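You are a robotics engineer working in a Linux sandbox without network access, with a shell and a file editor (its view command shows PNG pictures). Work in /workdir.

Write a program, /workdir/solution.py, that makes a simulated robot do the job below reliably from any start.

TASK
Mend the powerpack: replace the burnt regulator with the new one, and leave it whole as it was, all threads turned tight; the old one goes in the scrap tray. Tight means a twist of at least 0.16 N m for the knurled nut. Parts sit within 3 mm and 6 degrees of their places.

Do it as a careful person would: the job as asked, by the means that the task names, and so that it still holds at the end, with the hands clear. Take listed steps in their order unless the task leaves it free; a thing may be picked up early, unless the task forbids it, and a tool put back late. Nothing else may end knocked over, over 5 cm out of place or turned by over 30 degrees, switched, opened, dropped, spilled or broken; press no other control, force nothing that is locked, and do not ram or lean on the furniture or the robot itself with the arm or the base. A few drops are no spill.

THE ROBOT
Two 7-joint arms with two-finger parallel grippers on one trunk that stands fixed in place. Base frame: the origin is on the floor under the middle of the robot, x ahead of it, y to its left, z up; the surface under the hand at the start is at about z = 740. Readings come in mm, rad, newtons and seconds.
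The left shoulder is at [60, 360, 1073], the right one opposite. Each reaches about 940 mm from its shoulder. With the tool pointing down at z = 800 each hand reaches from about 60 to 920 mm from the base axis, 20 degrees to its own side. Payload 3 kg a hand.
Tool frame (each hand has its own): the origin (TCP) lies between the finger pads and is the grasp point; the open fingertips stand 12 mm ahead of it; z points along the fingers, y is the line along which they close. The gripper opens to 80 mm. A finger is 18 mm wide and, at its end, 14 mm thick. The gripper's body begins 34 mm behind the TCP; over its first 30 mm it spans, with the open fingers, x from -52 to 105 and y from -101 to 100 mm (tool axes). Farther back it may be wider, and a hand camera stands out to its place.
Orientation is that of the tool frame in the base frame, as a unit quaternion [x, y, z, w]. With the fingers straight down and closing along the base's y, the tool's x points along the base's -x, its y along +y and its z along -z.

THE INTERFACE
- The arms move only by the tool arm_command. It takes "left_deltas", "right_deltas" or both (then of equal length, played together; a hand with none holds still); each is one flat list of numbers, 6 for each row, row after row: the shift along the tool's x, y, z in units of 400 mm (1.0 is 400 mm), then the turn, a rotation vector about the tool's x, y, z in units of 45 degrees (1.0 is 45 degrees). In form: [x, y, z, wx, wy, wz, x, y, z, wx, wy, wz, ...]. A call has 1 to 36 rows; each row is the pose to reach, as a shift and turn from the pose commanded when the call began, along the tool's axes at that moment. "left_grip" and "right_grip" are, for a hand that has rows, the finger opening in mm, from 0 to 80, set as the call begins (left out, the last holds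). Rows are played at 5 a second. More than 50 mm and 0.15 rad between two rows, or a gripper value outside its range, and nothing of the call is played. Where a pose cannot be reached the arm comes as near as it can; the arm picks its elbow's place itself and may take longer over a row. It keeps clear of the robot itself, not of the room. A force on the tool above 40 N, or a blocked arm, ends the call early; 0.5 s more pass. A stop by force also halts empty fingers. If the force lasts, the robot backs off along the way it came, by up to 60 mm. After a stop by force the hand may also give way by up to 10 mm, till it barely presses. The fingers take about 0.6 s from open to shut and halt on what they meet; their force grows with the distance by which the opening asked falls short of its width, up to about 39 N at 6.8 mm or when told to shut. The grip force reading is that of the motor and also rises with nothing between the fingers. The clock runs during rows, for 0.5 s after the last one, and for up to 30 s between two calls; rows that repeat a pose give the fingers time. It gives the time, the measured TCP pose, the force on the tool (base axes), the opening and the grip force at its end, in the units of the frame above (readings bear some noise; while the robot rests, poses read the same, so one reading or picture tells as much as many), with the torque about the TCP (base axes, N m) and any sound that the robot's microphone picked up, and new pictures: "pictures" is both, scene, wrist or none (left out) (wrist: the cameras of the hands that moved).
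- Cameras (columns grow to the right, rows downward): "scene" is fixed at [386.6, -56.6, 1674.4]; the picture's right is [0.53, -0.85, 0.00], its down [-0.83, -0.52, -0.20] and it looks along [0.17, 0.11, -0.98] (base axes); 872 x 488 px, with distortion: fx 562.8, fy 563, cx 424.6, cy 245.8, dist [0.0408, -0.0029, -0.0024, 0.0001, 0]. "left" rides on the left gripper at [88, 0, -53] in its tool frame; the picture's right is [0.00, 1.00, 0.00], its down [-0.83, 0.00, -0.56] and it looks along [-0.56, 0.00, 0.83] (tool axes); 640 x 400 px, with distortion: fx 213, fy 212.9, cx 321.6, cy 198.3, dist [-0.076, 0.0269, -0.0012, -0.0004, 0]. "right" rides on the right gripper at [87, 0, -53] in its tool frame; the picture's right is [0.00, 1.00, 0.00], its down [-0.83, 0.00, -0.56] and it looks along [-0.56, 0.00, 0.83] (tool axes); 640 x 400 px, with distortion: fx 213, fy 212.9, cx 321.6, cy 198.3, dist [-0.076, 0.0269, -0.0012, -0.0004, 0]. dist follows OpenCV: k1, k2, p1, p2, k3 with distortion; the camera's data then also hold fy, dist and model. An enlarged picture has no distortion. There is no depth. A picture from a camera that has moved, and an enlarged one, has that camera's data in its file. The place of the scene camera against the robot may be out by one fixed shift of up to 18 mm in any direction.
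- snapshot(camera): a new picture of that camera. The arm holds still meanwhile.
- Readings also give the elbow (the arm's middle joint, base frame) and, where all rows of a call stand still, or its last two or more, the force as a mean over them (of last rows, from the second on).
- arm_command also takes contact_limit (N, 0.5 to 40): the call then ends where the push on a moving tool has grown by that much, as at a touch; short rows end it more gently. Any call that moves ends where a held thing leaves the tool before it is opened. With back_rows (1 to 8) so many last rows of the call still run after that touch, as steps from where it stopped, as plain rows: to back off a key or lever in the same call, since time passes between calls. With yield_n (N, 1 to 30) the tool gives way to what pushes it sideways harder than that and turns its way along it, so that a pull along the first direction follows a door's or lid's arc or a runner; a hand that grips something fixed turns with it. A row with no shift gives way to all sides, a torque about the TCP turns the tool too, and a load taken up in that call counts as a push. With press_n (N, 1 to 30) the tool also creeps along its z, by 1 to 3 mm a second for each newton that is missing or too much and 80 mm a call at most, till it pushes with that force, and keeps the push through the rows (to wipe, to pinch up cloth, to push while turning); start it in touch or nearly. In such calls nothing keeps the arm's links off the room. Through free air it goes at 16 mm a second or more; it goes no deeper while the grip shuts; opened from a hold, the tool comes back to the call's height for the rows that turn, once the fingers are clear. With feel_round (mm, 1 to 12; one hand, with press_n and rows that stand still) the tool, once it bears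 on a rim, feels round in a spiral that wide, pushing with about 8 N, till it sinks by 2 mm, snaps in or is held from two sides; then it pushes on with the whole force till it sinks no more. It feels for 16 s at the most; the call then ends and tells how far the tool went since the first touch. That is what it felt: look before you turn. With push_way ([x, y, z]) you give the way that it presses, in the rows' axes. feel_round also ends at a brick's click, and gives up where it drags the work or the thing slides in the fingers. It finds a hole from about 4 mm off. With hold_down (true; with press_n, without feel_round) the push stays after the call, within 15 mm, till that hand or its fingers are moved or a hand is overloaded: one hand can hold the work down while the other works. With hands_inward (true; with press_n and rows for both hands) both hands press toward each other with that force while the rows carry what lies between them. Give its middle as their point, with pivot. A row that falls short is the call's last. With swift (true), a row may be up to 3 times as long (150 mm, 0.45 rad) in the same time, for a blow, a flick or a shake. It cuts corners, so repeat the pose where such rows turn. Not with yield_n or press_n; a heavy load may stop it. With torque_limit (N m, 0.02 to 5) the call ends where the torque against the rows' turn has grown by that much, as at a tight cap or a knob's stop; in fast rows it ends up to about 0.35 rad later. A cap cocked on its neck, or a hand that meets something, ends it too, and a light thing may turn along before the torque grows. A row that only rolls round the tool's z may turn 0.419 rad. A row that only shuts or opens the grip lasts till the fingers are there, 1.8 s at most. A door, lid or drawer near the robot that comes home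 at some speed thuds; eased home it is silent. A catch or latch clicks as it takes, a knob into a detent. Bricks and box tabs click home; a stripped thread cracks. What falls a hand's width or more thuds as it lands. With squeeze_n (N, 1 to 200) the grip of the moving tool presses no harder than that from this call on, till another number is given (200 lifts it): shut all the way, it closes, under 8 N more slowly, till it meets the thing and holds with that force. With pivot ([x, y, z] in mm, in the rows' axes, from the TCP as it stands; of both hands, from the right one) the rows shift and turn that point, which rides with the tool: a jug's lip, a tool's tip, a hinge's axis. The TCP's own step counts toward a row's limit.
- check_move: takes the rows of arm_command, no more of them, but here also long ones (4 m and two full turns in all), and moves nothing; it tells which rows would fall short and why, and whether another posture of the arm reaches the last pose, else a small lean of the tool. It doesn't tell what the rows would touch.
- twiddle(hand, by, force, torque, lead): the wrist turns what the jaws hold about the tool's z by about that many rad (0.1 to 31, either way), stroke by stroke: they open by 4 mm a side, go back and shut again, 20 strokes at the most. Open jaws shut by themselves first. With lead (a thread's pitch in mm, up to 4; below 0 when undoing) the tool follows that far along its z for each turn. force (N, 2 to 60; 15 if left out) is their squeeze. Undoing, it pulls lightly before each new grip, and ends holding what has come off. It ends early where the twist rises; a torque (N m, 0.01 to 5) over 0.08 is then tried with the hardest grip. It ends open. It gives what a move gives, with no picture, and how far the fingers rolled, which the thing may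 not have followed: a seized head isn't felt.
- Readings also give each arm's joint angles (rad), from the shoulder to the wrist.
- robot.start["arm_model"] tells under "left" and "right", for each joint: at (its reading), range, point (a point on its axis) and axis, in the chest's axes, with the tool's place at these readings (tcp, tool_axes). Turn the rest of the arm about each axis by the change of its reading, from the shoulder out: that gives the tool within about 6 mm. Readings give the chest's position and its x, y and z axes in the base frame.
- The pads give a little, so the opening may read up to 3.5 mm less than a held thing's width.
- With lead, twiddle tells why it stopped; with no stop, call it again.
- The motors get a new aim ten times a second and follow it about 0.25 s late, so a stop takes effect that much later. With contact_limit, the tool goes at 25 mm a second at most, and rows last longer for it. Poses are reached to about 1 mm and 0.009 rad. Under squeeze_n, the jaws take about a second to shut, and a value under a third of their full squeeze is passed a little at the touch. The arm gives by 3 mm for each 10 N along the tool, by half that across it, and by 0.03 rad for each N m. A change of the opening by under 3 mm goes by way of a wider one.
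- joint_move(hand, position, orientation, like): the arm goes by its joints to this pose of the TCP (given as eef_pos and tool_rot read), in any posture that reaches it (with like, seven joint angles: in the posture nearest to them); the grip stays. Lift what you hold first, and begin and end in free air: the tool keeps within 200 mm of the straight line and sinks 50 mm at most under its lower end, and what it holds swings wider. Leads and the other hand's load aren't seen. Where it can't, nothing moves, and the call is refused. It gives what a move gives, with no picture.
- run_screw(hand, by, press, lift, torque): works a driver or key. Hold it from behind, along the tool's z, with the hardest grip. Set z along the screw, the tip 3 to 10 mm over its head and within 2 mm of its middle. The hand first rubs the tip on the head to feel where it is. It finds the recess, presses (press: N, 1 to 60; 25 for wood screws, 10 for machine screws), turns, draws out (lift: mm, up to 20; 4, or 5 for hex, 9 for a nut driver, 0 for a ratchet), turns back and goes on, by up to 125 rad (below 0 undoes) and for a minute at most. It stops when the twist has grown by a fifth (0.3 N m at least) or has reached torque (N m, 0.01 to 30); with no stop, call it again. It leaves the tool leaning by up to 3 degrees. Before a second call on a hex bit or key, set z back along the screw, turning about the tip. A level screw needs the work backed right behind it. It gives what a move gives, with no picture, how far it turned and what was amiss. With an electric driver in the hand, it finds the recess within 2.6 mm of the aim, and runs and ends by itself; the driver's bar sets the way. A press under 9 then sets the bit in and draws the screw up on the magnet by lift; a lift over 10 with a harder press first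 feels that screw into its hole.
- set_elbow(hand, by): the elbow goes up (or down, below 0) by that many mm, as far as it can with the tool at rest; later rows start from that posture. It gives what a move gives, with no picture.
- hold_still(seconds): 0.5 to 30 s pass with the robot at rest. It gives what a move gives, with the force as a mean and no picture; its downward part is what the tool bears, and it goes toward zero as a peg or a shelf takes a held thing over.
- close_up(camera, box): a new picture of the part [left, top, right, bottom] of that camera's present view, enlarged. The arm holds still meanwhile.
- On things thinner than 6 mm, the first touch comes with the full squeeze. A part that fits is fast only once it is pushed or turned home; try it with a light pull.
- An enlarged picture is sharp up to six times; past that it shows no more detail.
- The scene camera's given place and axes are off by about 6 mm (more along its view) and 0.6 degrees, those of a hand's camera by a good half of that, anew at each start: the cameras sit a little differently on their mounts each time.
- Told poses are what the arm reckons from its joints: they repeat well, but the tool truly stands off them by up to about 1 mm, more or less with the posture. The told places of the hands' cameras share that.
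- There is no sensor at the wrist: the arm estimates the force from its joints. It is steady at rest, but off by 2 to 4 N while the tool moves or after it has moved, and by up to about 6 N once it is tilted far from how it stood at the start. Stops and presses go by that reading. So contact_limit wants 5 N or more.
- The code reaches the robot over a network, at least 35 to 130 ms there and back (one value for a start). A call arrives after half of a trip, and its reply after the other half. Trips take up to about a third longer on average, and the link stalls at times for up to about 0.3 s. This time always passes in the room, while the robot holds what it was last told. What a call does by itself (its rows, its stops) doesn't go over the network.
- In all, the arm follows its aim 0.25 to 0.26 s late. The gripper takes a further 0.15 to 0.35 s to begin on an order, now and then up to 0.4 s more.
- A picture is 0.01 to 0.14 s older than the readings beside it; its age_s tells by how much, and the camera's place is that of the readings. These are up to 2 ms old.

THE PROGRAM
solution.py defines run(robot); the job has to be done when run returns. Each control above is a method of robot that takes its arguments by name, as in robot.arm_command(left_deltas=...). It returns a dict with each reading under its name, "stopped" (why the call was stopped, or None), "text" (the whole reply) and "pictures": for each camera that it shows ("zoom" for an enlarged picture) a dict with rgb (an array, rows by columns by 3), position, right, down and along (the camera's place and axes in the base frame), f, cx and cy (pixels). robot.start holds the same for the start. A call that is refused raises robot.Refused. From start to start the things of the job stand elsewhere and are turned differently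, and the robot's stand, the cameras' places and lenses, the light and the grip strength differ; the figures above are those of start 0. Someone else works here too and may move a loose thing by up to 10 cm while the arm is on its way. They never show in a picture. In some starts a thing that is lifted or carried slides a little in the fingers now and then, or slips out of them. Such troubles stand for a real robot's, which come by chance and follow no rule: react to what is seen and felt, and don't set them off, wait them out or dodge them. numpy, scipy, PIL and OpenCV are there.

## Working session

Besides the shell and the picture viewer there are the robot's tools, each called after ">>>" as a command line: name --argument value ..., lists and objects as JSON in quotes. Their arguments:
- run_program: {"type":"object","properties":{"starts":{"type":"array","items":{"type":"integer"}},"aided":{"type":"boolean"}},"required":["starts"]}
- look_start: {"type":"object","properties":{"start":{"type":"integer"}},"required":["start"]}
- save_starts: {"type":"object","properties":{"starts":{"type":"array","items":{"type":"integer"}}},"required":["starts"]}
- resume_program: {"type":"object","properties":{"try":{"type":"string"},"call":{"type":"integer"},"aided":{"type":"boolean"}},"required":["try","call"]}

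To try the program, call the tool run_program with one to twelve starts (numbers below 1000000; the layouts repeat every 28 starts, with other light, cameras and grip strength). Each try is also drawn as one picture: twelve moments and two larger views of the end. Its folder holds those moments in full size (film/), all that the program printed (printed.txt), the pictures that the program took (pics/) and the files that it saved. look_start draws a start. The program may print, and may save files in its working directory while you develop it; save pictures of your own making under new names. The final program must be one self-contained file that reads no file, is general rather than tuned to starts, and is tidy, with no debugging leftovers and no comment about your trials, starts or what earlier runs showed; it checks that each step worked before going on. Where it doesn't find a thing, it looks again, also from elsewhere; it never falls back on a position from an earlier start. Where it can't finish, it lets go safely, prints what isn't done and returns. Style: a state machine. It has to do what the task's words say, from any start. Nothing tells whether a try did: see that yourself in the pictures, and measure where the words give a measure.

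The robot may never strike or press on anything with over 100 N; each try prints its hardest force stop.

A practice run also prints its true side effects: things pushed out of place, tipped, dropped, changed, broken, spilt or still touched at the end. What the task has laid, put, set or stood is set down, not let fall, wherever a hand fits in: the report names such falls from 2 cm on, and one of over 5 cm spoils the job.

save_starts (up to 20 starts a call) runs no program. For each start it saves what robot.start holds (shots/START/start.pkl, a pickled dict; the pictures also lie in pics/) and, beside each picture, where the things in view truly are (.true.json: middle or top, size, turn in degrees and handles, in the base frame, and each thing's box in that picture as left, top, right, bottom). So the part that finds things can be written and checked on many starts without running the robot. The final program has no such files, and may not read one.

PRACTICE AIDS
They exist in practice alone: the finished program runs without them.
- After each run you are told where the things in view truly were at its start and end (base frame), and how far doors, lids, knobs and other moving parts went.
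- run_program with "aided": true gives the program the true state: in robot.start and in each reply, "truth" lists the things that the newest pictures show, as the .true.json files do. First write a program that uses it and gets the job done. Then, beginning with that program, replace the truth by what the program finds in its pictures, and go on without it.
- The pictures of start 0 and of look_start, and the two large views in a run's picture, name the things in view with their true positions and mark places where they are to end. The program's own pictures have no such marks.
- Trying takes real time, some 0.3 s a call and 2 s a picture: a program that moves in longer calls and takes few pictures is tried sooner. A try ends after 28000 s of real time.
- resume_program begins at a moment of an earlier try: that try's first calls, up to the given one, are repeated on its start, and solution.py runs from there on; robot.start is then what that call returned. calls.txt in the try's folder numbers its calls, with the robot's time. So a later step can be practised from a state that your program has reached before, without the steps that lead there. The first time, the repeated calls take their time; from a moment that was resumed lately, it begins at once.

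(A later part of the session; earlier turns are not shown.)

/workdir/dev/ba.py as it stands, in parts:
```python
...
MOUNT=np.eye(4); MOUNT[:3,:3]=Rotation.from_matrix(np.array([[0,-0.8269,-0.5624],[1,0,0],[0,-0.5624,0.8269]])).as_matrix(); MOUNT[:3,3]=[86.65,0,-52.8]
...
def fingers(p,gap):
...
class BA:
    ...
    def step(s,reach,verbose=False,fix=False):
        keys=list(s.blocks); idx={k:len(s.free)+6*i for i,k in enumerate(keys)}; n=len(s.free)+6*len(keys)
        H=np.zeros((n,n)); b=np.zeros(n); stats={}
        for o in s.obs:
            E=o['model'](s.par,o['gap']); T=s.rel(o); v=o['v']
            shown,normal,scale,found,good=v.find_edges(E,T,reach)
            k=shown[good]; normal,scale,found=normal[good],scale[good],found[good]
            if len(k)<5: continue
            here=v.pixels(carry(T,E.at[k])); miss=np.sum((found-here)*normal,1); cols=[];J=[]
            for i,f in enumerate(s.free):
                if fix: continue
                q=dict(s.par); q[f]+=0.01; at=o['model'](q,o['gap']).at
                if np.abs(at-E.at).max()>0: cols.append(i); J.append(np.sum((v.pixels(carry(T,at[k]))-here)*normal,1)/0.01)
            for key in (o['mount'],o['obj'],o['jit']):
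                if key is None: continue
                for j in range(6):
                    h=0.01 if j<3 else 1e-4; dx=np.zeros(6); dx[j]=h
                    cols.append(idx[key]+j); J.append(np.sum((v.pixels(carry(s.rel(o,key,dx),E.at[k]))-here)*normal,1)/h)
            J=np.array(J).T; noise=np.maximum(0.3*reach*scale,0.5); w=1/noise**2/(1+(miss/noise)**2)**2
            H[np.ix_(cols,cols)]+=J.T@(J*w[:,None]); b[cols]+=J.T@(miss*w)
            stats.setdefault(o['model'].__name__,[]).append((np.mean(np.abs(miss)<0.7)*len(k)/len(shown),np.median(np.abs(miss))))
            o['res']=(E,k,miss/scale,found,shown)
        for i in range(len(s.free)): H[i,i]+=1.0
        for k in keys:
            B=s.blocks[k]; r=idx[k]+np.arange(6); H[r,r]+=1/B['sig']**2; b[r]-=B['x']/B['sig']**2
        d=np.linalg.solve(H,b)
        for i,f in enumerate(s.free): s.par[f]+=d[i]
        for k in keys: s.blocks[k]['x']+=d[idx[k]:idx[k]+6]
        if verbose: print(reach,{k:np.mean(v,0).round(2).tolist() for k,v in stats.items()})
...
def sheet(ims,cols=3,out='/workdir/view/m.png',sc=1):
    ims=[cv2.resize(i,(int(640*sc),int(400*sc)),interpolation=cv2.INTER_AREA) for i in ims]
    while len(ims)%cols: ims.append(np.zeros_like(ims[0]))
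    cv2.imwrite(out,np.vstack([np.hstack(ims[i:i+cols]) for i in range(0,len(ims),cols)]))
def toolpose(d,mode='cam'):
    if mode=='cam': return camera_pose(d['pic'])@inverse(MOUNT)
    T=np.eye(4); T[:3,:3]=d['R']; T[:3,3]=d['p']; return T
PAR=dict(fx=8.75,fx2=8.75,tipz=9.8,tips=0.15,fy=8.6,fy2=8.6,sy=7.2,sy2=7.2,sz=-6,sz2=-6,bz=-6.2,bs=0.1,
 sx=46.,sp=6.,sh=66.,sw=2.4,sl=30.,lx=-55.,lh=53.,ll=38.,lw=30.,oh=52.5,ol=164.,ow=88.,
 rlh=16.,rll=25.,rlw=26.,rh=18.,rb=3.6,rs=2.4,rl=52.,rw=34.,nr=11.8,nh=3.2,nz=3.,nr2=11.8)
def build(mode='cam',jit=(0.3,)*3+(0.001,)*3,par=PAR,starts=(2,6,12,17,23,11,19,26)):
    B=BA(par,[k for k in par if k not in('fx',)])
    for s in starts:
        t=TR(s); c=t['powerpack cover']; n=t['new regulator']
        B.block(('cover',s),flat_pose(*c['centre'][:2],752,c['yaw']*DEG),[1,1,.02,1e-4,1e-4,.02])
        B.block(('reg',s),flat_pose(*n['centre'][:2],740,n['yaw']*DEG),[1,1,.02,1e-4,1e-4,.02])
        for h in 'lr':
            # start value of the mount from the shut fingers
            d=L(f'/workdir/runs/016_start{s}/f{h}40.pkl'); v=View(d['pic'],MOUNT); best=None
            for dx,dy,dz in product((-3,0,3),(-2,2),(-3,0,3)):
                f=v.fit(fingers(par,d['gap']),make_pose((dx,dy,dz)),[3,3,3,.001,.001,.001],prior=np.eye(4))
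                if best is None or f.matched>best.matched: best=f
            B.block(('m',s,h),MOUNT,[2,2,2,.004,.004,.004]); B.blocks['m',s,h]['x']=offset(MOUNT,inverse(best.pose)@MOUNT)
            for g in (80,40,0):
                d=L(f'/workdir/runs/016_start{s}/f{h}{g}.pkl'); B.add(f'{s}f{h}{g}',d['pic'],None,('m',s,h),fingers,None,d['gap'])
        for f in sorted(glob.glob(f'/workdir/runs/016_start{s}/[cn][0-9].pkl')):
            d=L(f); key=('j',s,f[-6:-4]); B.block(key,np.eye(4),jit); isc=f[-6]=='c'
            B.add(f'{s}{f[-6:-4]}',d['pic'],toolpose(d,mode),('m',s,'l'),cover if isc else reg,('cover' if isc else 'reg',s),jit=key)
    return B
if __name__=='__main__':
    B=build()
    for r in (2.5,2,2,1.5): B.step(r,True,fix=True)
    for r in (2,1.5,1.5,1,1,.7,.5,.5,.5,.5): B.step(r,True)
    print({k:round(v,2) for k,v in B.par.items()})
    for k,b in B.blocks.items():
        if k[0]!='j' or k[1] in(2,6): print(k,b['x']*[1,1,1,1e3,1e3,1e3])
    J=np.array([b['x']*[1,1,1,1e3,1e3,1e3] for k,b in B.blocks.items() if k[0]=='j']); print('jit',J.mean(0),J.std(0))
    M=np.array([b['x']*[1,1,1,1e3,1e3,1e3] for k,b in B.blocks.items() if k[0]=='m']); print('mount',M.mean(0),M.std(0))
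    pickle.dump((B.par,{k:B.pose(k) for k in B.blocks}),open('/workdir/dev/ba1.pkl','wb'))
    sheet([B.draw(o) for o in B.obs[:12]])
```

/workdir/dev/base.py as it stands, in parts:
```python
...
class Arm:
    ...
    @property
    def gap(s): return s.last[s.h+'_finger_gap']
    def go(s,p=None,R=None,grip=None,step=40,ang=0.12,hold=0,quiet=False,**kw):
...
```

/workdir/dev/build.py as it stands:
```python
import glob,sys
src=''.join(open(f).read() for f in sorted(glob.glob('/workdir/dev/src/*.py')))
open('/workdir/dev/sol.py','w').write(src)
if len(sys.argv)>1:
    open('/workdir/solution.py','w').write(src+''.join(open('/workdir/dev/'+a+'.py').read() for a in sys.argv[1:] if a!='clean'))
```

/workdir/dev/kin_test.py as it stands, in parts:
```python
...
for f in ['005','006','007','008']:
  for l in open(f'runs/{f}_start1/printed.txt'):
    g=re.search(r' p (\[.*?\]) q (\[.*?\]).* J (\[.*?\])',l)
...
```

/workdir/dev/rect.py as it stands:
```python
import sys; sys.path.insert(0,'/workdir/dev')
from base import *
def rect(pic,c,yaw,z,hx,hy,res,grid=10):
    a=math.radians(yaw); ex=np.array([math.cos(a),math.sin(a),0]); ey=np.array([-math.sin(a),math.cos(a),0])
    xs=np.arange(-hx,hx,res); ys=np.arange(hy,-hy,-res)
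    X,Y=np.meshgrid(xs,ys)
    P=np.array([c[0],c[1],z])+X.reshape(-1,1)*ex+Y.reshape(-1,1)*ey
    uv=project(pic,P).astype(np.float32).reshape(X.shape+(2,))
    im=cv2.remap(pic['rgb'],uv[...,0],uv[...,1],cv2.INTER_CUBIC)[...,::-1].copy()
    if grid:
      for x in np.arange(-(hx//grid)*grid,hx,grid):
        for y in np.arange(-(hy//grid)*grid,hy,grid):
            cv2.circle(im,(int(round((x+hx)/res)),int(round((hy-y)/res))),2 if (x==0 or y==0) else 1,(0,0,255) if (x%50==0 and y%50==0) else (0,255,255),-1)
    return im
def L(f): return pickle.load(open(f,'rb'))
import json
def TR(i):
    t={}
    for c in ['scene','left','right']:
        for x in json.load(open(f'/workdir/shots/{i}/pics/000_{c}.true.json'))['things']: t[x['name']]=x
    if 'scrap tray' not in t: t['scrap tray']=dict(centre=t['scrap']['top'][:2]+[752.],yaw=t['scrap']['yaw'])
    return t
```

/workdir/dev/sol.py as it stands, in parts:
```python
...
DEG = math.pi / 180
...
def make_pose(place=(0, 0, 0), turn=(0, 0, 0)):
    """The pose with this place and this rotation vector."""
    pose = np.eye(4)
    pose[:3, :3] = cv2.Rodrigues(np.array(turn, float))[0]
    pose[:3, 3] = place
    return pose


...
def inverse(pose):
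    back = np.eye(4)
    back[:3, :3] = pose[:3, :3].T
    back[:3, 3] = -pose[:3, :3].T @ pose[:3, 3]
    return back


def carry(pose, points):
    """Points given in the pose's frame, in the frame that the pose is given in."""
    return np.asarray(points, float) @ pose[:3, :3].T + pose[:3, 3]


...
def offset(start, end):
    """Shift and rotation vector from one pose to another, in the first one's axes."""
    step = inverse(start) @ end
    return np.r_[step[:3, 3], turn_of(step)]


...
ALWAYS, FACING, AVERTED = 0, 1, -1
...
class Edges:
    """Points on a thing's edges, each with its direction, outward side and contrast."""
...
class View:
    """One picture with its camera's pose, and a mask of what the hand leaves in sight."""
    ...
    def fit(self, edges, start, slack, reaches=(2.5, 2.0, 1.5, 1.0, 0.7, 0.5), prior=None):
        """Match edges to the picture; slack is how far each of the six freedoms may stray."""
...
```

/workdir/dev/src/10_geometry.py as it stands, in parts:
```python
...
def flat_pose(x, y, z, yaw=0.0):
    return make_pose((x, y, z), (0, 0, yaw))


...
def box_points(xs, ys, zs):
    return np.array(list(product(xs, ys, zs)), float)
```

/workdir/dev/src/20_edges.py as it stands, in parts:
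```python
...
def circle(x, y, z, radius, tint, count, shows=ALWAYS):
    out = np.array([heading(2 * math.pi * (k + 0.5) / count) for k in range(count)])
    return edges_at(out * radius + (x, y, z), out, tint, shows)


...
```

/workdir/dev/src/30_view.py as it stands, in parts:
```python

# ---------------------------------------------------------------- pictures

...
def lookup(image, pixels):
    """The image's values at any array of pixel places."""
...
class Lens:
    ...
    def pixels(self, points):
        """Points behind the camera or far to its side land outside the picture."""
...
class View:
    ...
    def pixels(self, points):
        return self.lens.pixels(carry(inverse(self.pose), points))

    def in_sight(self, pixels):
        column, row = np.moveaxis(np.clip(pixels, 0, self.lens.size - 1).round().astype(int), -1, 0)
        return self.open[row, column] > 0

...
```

View /workdir/view/m.png

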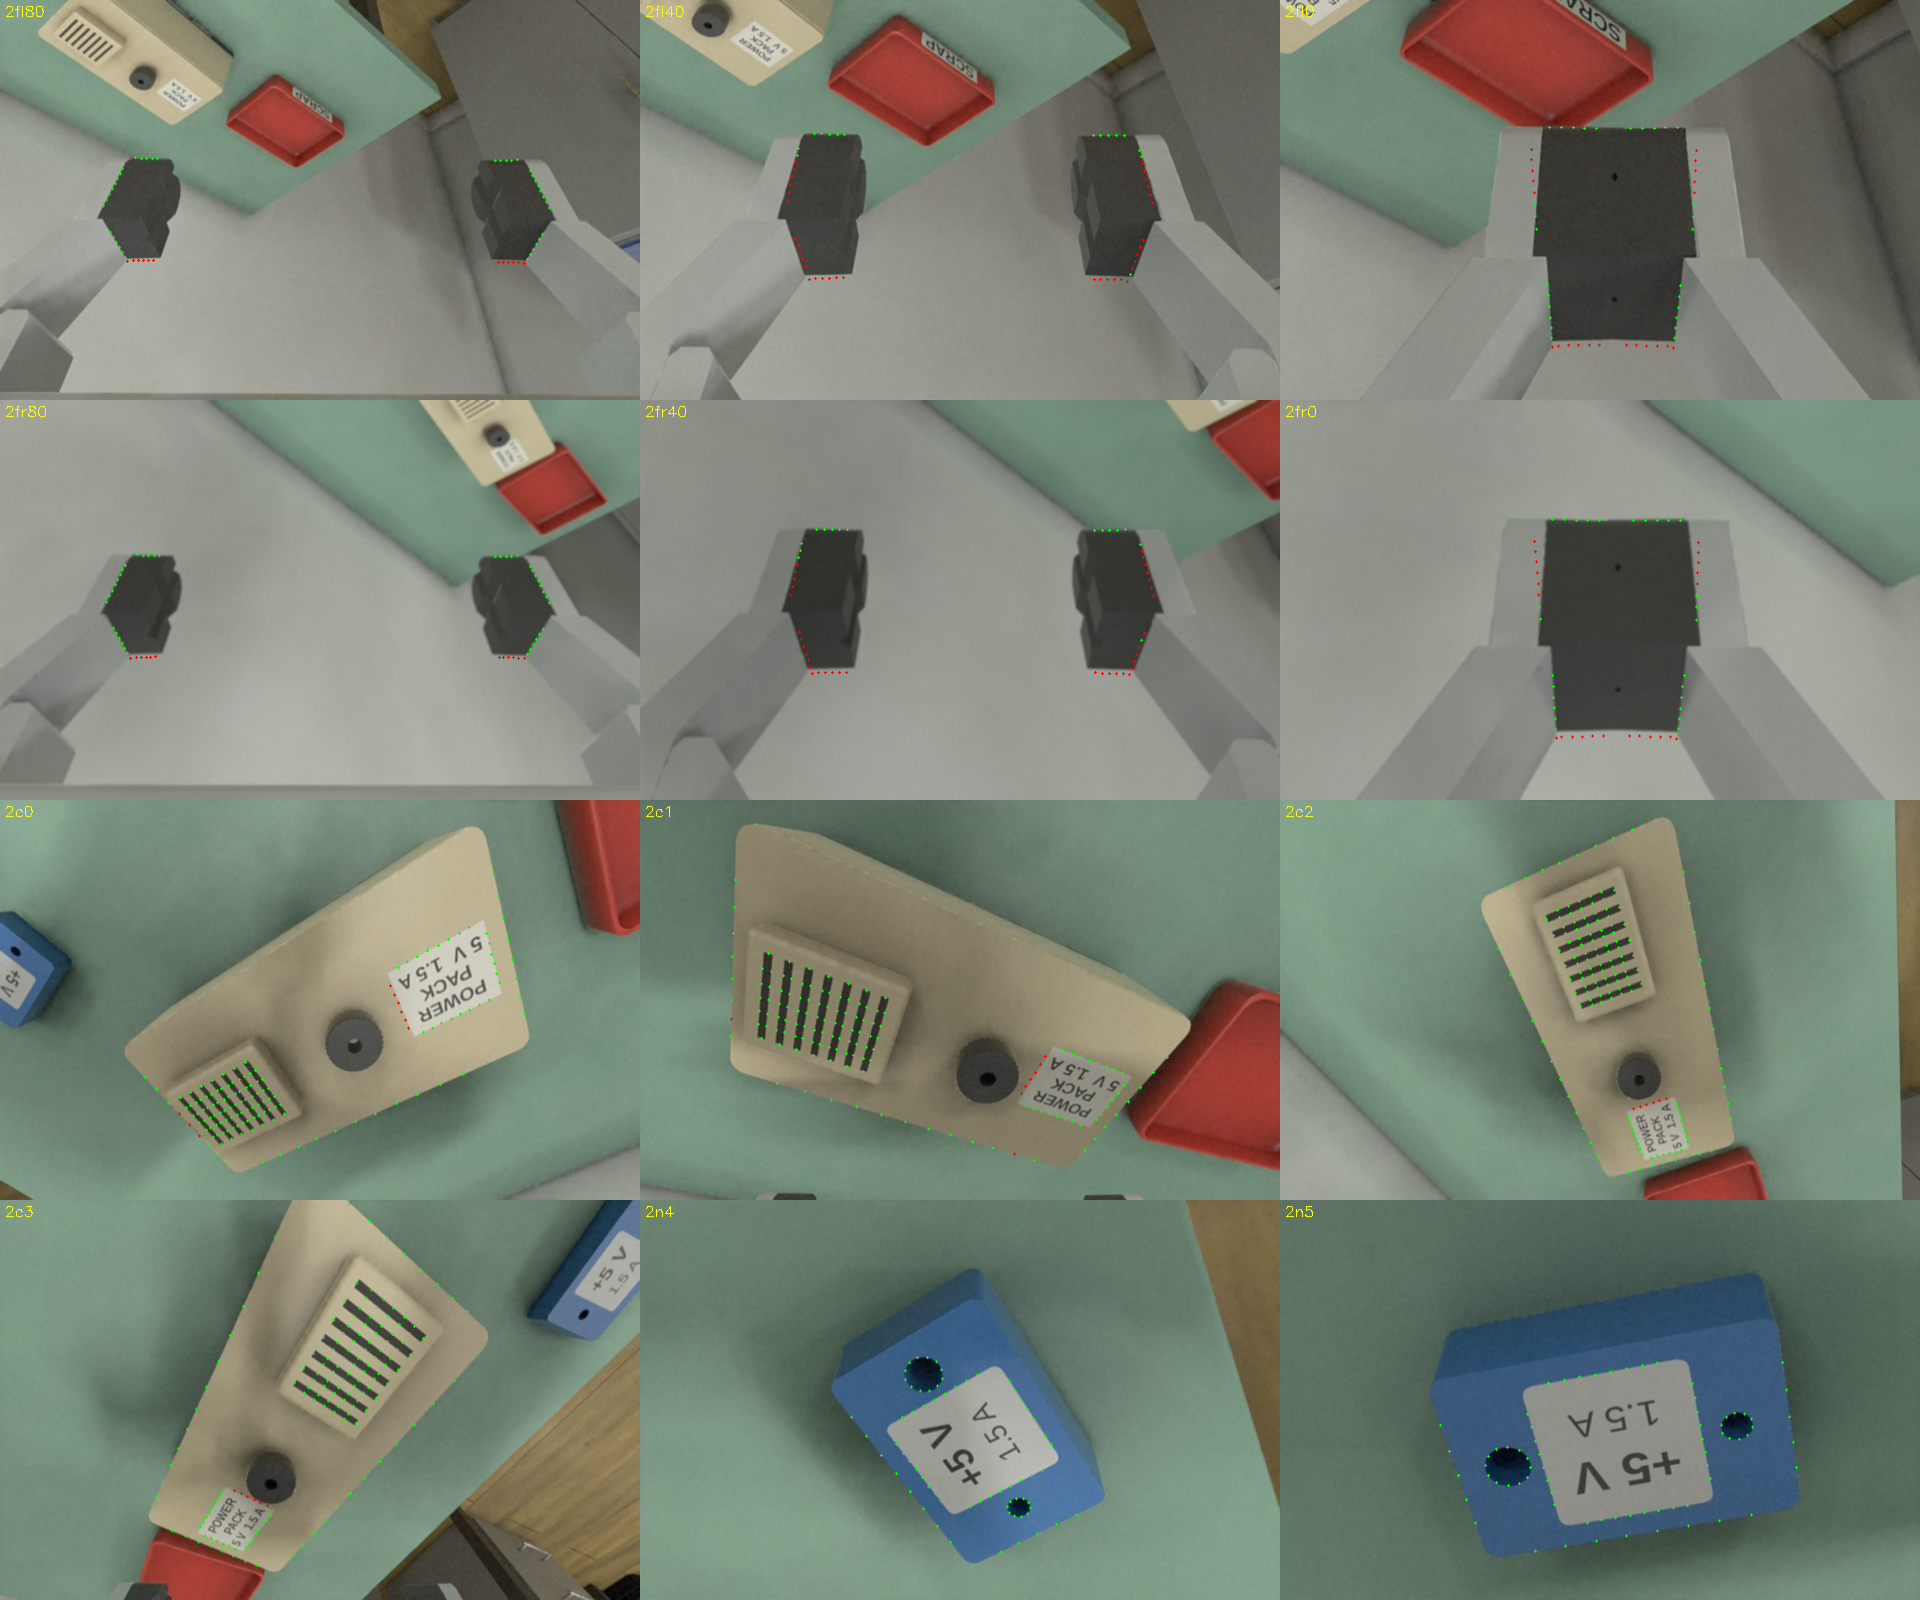

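```bash
cd /workdir; python3 - <<'E'
s=open('dev/ba.py').read()
s=s.replace("for g in (80,40,0):","for g in (80,40):")
s=s.replace("fy=8.6,fy2=8.6,sy=7.2,sy2=7.2,sz=-6,sz2=-6,bz=-6.2,bs=0.1","fy=9.3,fy2=9.3,sy=8.0,sy2=8.0,sz=-6,sz2=-6,bz=-5.2,bs=0.1")
s=s.replace("sx=46.,sp=6.,sh=66.","sx=47.,sp=6.,sh=65.6").replace("lx=-55.,lh=53.","lx=-56.3,lh=52.5")
s=s.replace("w=1/noise**2/(1+(miss/noise)**2)**2","w=1/noise**2/(1+(miss/noise)**2)**(1 if reach>0.9 else 2)")
s=s.replace("[k for k in par if k not in('fx',)]","[k for k in par if k not in('fx','fx2')]")
s=s.replace("if k[0]!='j' or k[1] in(2,6): print","if k[0]=='cover' or k[0]=='m' and k[2]=='l': print").replace("round(v,2) for k,v in B.par","round(float(v),2) for k,v in B.par")
s=s.replace("for r in (2.5,2,2,1.5): B.step","for r in (2.8,2.8,2.8,2.5,2,2,1.5): B.step").replace("B.step(r,True,fix=True)","B.step(r,False,fix=True)")
s=s.replace("for r in (2,1.5,1.5,1,1,.7,.5,.5,.5,.5): B.step(r,True)","for r in (2,2,2,1.5,1.5,1,1,1,.7,.5,.5,.5): B.step(r)\n    B.step(.5,True); print([(o['name'],round(float(np.mean(np.abs(o['res'][2])<.25)*len(o['res'][1])/len(o['res'][4])),2)) for o in B.obs if np.mean(np.abs(o['res'][2])<.25)*len(o['res'][1])/len(o['res'][4])<.85])")
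open('dev/ba.py','w').write(s)
E
time python3 dev/ba.py
```

```text
0.5 {'fingers': [0.94, 0.13], 'cover': [0.99, 0.08], 'reg': [1.0, 0.11]}
[('26fr80', 0.4), ('26fr40', 0.18)]
{'fx': 8.75, 'fx2': 8.75, 'tipz': 9.83, 'tips': 0.15, 'fy': 9.45, 'fy2': 9.47, 'sy': 8.05, 'sy2': 8.05, 'sz': -5.79, 'sz2': -5.77, 'bz': -5.44, 'bs': -0.12, 'sx': 47.35, 'sp': 6.0, 'sh': 65.74, 'sw': 2.4, 'sl': 29.81, 'lx': -56.05, 'lh': 52.67, 'll': 38.13, 'lw': 30.13, 'oh': 52.61, 'ol': 163.55, 'ow': 87.54, 'rlh': 15.99, 'rll': 25.09, 'rlw': 26.09, 'rh': 17.97, 'rb': 3.55, 'rs': 2.36, 'rl': 51.99, 'rw': 34.02, 'nr': 11.8, 'nh': 3.2, 'nz': 3.0, 'nr2': 11.8}
('cover', 2) [-0.33 -0.04 -0.   -0.   -0.   -2.63]
('m', 2, 'l') [-0.95 -1.99  2.   -2.44 -0.29 -4.24]
('cover', 6) [-0.12 -0.02 -0.   -0.    0.01 -7.47]
('m', 6, 'l') [ 3.18  0.52 -0.17  3.63  2.67 -2.03]
('cover', 12) [ 0.08 -0.74 -0.   -0.01 -0.   -5.96]
('m', 12, 'l') [-1.46  1.38  1.71 -3.26  5.56 -2.5 ]
('cover', 17) [ 0.62  0.12 -0.    0.   -0.01 -5.69]
('m', 17, 'l') [-0.91  0.8   0.52 -0.81  5.33 -4.74]
('cover', 23) [ 0.86  0.7  -0.    0.01 -0.    3.79]
('m', 23, 'l') [-3.05  2.51 -4.36  6.08  1.85 -2.09]
('cover', 11) [ 0.17 -0.37 -0.   -0.    0.01 -0.67]
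('m', 11, 'l') [ 0.15  2.66  3.7  -4.9   6.7   7.47]
('cover', 19) [ 0.62  0.2  -0.    0.   -0.01  6.42]
('m', 19, 'l') [-0.2   0.24  3.93 -0.53  1.89 -0.03]
('cover', 26) [ 0.39  0.75  0.01  0.01 -0.   -3.98]
('m', 26, 'l') [2.63 0.14 1.13 1.43 0.57 0.83]
jit [-0.01 -0.   -0.   -0.   -0.    0.  ] [0.13 0.16 0.34 0.24 0.25 0.5 ]
mount [ 0.38  0.49  0.05 -0.25  2.32 -0.51] [2.06 1.56 3.28 2.65 2.21 3.94]
real	0m20.709s
user	0m20.525s
sys	0m0.179s
```

```bash
cd /workdir; cat > dev/m1.py <<'E'
import sys; sys.path.insert(0,'/workdir/dev')
from ba import *
import sol
par,poses=L('dev/ba1.pkl')
for mode,off in (('cam',0),('tool',0),('cam',0.5),('cam',-0.5)):
    B=build(mode,par=par,jit=(0.3,)*3+(0.001,)*3)
    for k in B.blocks:
        if k[0]!='j' and k!=('m',26,'r'): B.blocks[k]['x']=offset(B.blocks[k]['base'],poses[k])
    B.obs=[o for o in B.obs if not o['name'].startswith('26fr')]
    for o in B.obs: o['v'].lens.centre+=off
    for r in (1.5,1.5,1,1,.7,.5,.5): B.step(r)
    J=np.array([b['x']*[1,1,1,1e3,1e3,1e3] for k,b in B.blocks.items() if k[0]=='j']); M=np.array([b['x']*[1,1,1,1e3,1e3,1e3] for k,b in B.blocks.items() if k[0]=='m' and k[2]=='l'])
    C=np.array([b['x']*[1,1,1,1e3,1e3,1e3] for k,b in B.blocks.items() if k[0]=='cover'])
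    print(mode,off,'jit',J.std(0),'mount',M.mean(0),'cover',C.mean(0),C.std(0))
# finger only calibration
for gaps in ((80,),(40,)):
  D=[]
  for s in (2,6,12,17,23,11,19,26):
    d=L(f'runs/016_start{s}/fl{gaps[0]}.pkl'); v=View(d['pic'],np.eye(4)); best=None
    E=fingers(par,d['gap']); E=Edges(carry(inverse(MOUNT),E.at),E.along@MOUNT[:3,:3],E.out@MOUNT[:3,:3],E.tint,E.shows)
    for dx,dy,dz in product((-3,0,3),(-4,0,4),(-5,0,5)):
        f=v.fit(E,make_pose((dx,dy,dz)),[2.5,2.5,2.5,.0035,.0035,.0035],prior=np.eye(4))
        if best is None or f.matched>best.matched: best=f
    M=MOUNT@inverse(best.pose); ref=poses['m',s,'l']
    pts=np.array([[0,0,0],[0,0,60],[20,0,120.]])
    e=carry(M@inverse(ref),pts)-pts; D.append(np.r_[e.ravel(),offset(ref,M)[3:]*1e3]); 
  print(gaps,np.sqrt(np.mean(np.square(D),0)))
E
time python3 dev/m1.py
```

```text
cam 0 jit [0.13 0.16 0.34 0.24 0.25 0.5 ] mount [-0.07  0.83  0.98 -0.1   3.03 -0.91] cover [ 0.29  0.08 -0.    0.   -0.   -2.04] [0.38 0.47 0.01 0.01 0.01 4.59]
tool 0 jit [0.1  0.13 0.35 0.26 0.25 0.42] mount [-0.06  0.73  1.12 -0.29  2.92 -0.86] cover [ 0.2   0.04 -0.    0.   -0.   -1.81] [0.37 0.51 0.01 0.   0.01 5.11]
cam 0.5 jit [0.13 0.17 0.34 0.27 0.25 0.47] mount [-0.1   0.78  1.2  -0.98  4.08 -1.3 ] cover [ 0.29  0.11 -0.    0.   -0.   -1.83] [0.38 0.46 0.   0.01 0.01 4.6 ]
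cam -0.5 jit [0.14 0.16 0.35 0.23 0.26 0.55] mount [-0.04  0.87  0.77  0.8   1.94 -0.44] cover [ 0.28  0.04 -0.    0.   -0.   -2.33] [0.39 0.48 0.01 0.01 0.01 4.61]
(80,) [0.03 0.07 0.02 0.22 0.02 0.02 0.41 0.06 0.08 3.24 2.41 1.05]
(40,) [0.11 0.01 0.06 0.17 0.09 0.06 0.38 0.13 0.07 3.62 2.68 1.37]
real	0m47.944s
user	0m47.357s
sys	0m0.623s
```

```bash
cd /workdir; cat > dev/cal1.py <<'E'
import sys; sys.path.insert(0,'/workdir/dev')
from ba import *
par,poses=L('/workdir/dev/ba1.pkl')
def calib(pic,gap):
    v=View(pic,np.eye(4)); best=None
    E=fingers(par,gap); E=Edges(carry(inverse(MOUNT),E.at),E.along@MOUNT[:3,:3],E.out@MOUNT[:3,:3],E.tint,E.shows)
    for dx,dy,dz in product((-3,0,3),(-4,0,4),(-5,0,5)):
        f=v.fit(E,make_pose((dx,dy,dz)),[2.5,2.5,2.5,.0035,.0035,.0035],prior=np.eye(4))
        if best is None or f.matched>best.matched: best=f
    return MOUNT@inverse(best.pose),best
def rectv(v,T,z,hx,hy,res,txt='',cx=0):
    X,Y=np.meshgrid(np.arange(-hx,hx,res)+cx,np.arange(hy,-hy,-res)); im=lookup(v.rgb,v.pixels(carry(T,np.dstack([X,Y,X*0+z]))))
    im=np.clip(255*(im/255)**.7,0,255).astype(np.uint8)[...,::-1].copy()
    for x in range(-100,100,10):
        for y in range(-50,51,10): cv2.circle(im,(int(round((x-cx+hx)/res)),int(round((hy-y)/res))),2 if x%50==0 and y==0 else 1,(0,0,255) if x%50==0 else (0,255,255),-1)
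    cv2.putText(im,txt,(4,16),0,.5,(0,255,255),1); return im
s1=L('/workdir/shots/1/start.pkl')
M1={h:calib(s1['pictures'][h],s1[h+'_finger_gap'])[0] for h in('left','right')}
def V1(f,h='left'):
    d=L('/workdir/runs/'+f[:3]+'_start1/'+f[3:]+'.pkl'); return View(d['pic'],toolpose(d)@M1[h])
if __name__=='__main__':
    print({h:offset(MOUNT,m) for h,m in M1.items()})
    T=flat_pose(638,-39,740,-177*DEG)
    r=[np.hstack([rectv(V1(f),T,z,95,50,.2,f'{f} z{z}') for f,z in row]) for row in ((('007cz',19),('007dz',19)),(('007cz',57),('007dz',57)),(('008hz',21),('008az',59)))]
    cv2.imwrite('view/m.png',np.vstack(r))
E
python3 dev/cal1.py
```

```text
{'left': array([-2.68,  2.13,  7.48,  0.  , -0.  ,  0.  ]), 'right': array([ 0.14, -2.12, -2.07, -0.  ,  0.  ,  0.  ])}
```

View /workdir/view/m.png

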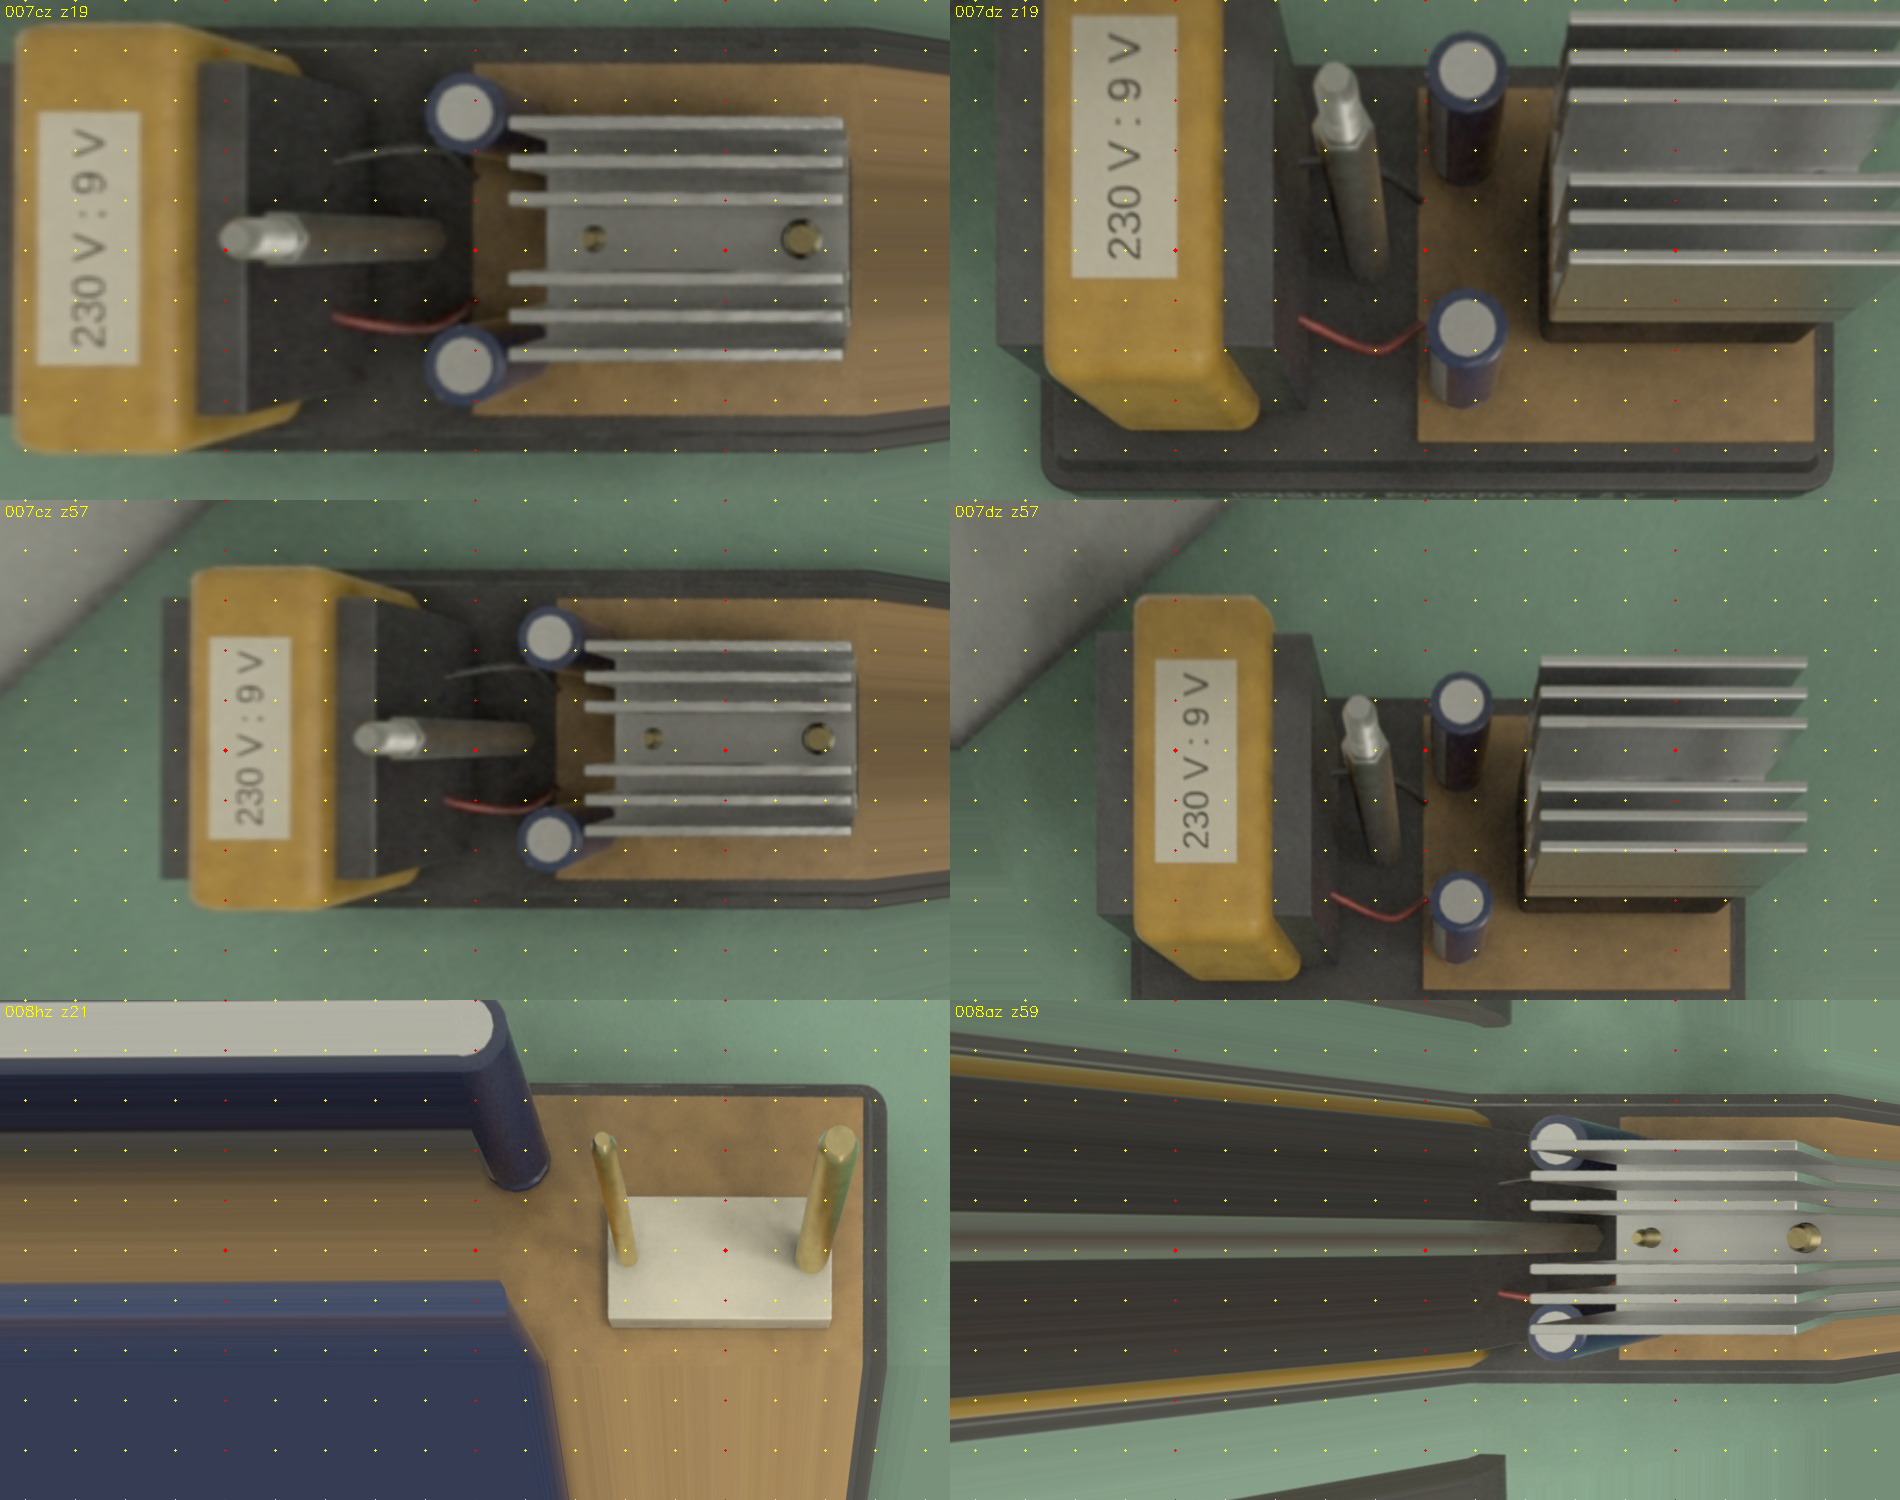

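```bash
cd /workdir; cat > dev/m1.py <<'E'
import sys; sys.path.insert(0,'/workdir/dev')
from cal1 import *
ims=[]
for name,pic,gap in [('start',s1['pictures']['left'],s1['left_finger_gap'])]+[(f,L(f'runs/{f[:3]}_start1/{f[3:]}.pkl')['pic'],g) for f,g in (('006az',23.2),('008bz',37.7),('008ez',33.4),('011az',33.4),('007bz',39.6))]:
    M,f=calib(pic,gap); print(name,offset(MOUNT,M)*[1,1,1,1e3,1e3,1e3],f.matched,f.share)
    v=View(pic,M); im=np.clip(255*(v.rgb/255)**0.7,0,255).astype(np.uint8)[...,::-1].copy()
    for p in v.pixels(fingers(par,gap).at): cv2.circle(im,tuple(int(round(a)) for a in p),1,(0,255,0),-1)
    ims.append(im)
sheet(ims)
E
python3 dev/m1.py
```

```text
start [-2.68  2.13  7.48  0.73 -0.88  0.25] 19 0.38
006az [ 2.1  -1.05  2.92  0.5   0.36  0.17] 21 0.42
008bz [ 4.48 -1.89 -1.86  0.36  0.87  0.59] 21 0.42
008ez [ 3.92 -1.67 -1.37 -0.12  1.72  1.3 ] 21 0.42
011az [ 1.74 -0.42  3.99  0.41 -0.07 -0.58] 21 0.42
007bz [-2.48  0.64  5.83  0.32 -2.39 -3.24] 20 0.4
```

View /workdir/view/m.png

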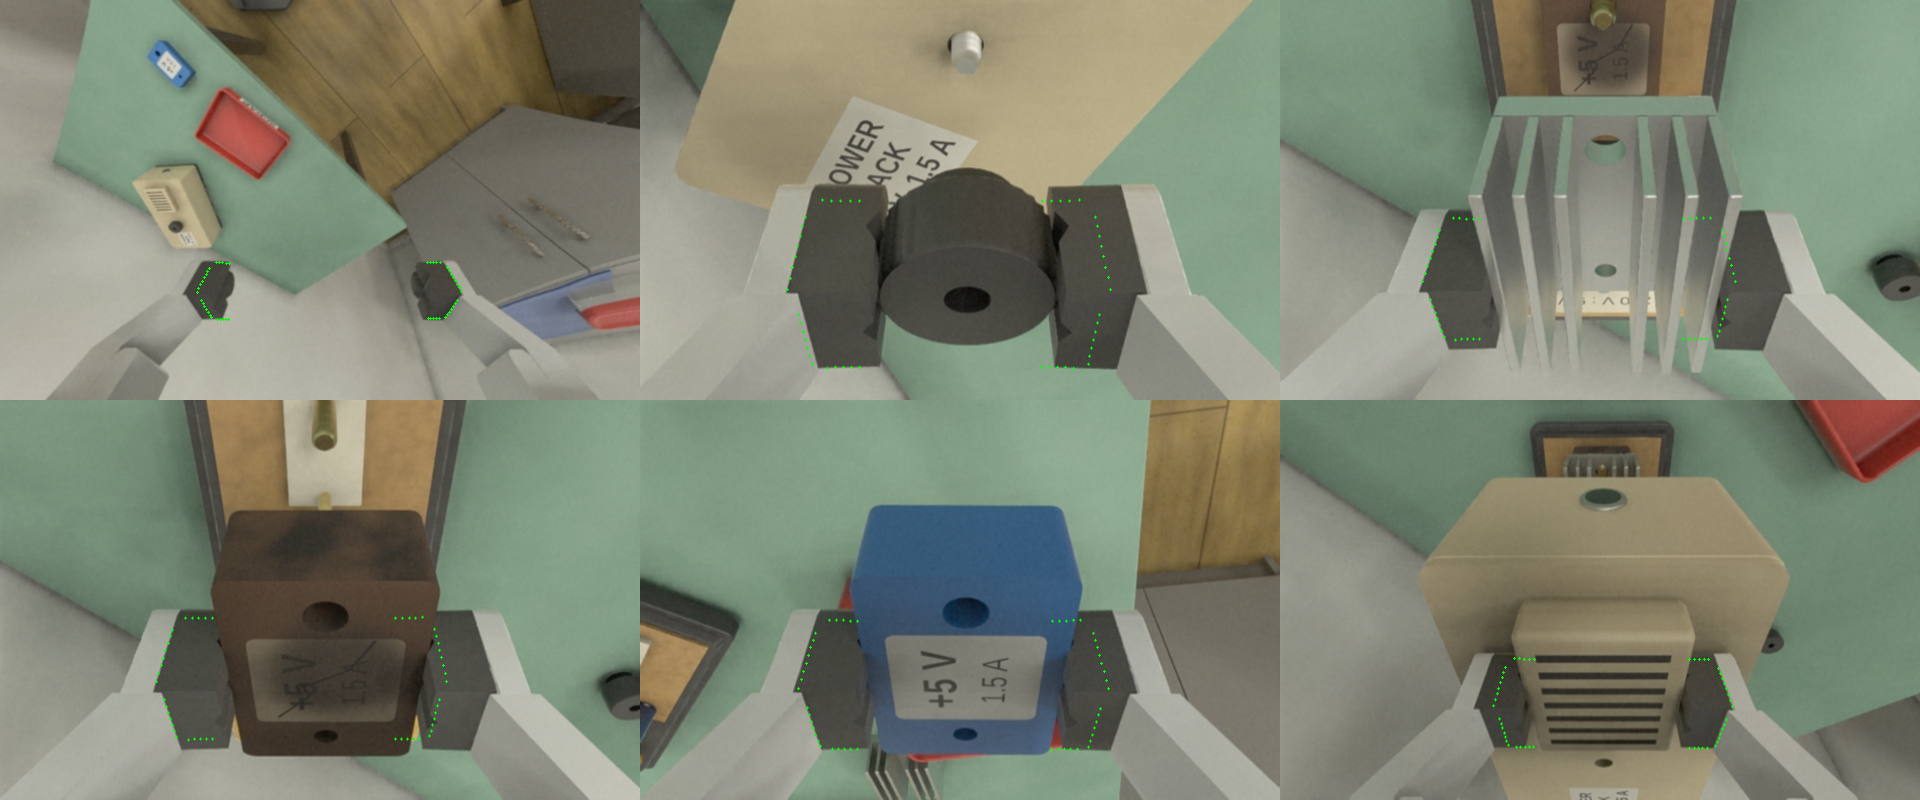

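```bash
cd /workdir; cat >> dev/src/30_view.py <<'E'

    def contrast(self, edges, poses, step):
        """For each pose, how well the picture's contrasts agree with the edges."""
        seen_from = np.array([inverse(self.pose) @ pose for pose in poses])
        towards = inverse(seen_from[len(poses) // 2])[:3, 3] - edges.at
        shown = (edges.shows == ALWAYS) | (edges.shows * np.sum(edges.out * towards, 1) > 0)
        colours, sight = [], True
        for side in (-step, step):
            points = (edges.at + side * edges.out)[shown]
            pixels = self.lens.pixels(points @ seen_from[:, :3, :3].transpose(0, 2, 1)
                                      + seen_from[:, None, :3, 3])
            colours.append(lookup(self.rgb, pixels))
            sight = sight & self.in_sight(pixels)
        inner, outer = colours
        drop = np.einsum("pnc,nc->pn", inner - outer, edges.tint[shown]) / ((inner + outer).mean(2) / 2 + 30)
        return np.sum(np.clip(drop, -0.15, 0.25) * sight, 1)

    def best_fit(self, edges, starts, slack, prior=None, step=1.0, tries=3):
        """The best match among fits from the most promising of many start poses."""
        order = np.argsort(-self.contrast(edges, starts, step))[:tries]
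        fits = [self.fit(edges, starts[k], slack, prior=prior) for k in order]
        return max(fits, key=lambda fit: fit.matched)
E
python3 dev/build.py; python3 - <<'E'
s=open('/workdir/dev/cal1.py').read()
a=s.index("    for dx,dy,dz in product"); b=s.index("    return MOUNT@inverse")
s=s[:a]+"""    st=[make_pose(p) for p in box_points(np.arange(-8,8.1,1.6),np.arange(-8,8.1,1.6),np.arange(-16,16.1,2))]
    best=v.best_fit(E,st,[2.5,2.5,4,.0035,.0035,.0035],prior=np.eye(4),step=1.5)
"""+s[b:]
open('/workdir/dev/cal1.py','w').write(s)
E
python3 dev/m1.py; cat > dev/m2.py <<'E'
import sys; sys.path.insert(0,'/workdir/dev')
from cal1 import *
o=[]
for i in range(28):
    s=L(f'shots/{i}/start.pkl')
    for h in('left','right'):
        M,f=calib(s['pictures'][h],s[h+'_finger_gap']); o.append(np.r_[offset(MOUNT,M)[:3],f.share])
o=np.array(o); print(o.mean(0),o.std(0),o.min(0),o.max(0)); print(np.sort(o[:,3])[:10])
E
time python3 dev/m2.py; python3 dev/cal1.py
```

```text
start [-0.22  3.75 11.06 -0.51 -2.12 -2.43] 50 1.0
006az [-0.13  3.44 10.43  1.13 -2.32 -1.24] 47 0.94
008bz [-0.17  3.64 10.86  0.69 -2.38 -2.2 ] 45 0.9
008ez [-0.19  3.68 10.94  0.57 -2.19 -2.48] 49 0.98
011az [-0.11  3.58 10.94 -0.15 -2.7  -1.51] 48 0.96
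007bz [-0.14  3.65 11.03 -0.2  -2.19 -1.89] 41 0.82
[ 0.08  0.37 -0.22  0.99] [1.97 1.78 4.31 0.02] [-6.46 -3.   -8.59  0.86] [ 3.84  4.32 11.06  1.  ]
[0.86 0.92 0.98 0.98 0.98 1.   1.   1.   1.   1.  ]
{'left': array([-0.22,  3.75, 11.06, -0.  , -0.  , -0.  ]), 'right': array([ 0.13, -2.11, -2.07, -0.  ,  0.  ,  0.  ])}
real	0m4.298s
user	0m4.269s
sys	0m0.273s
```

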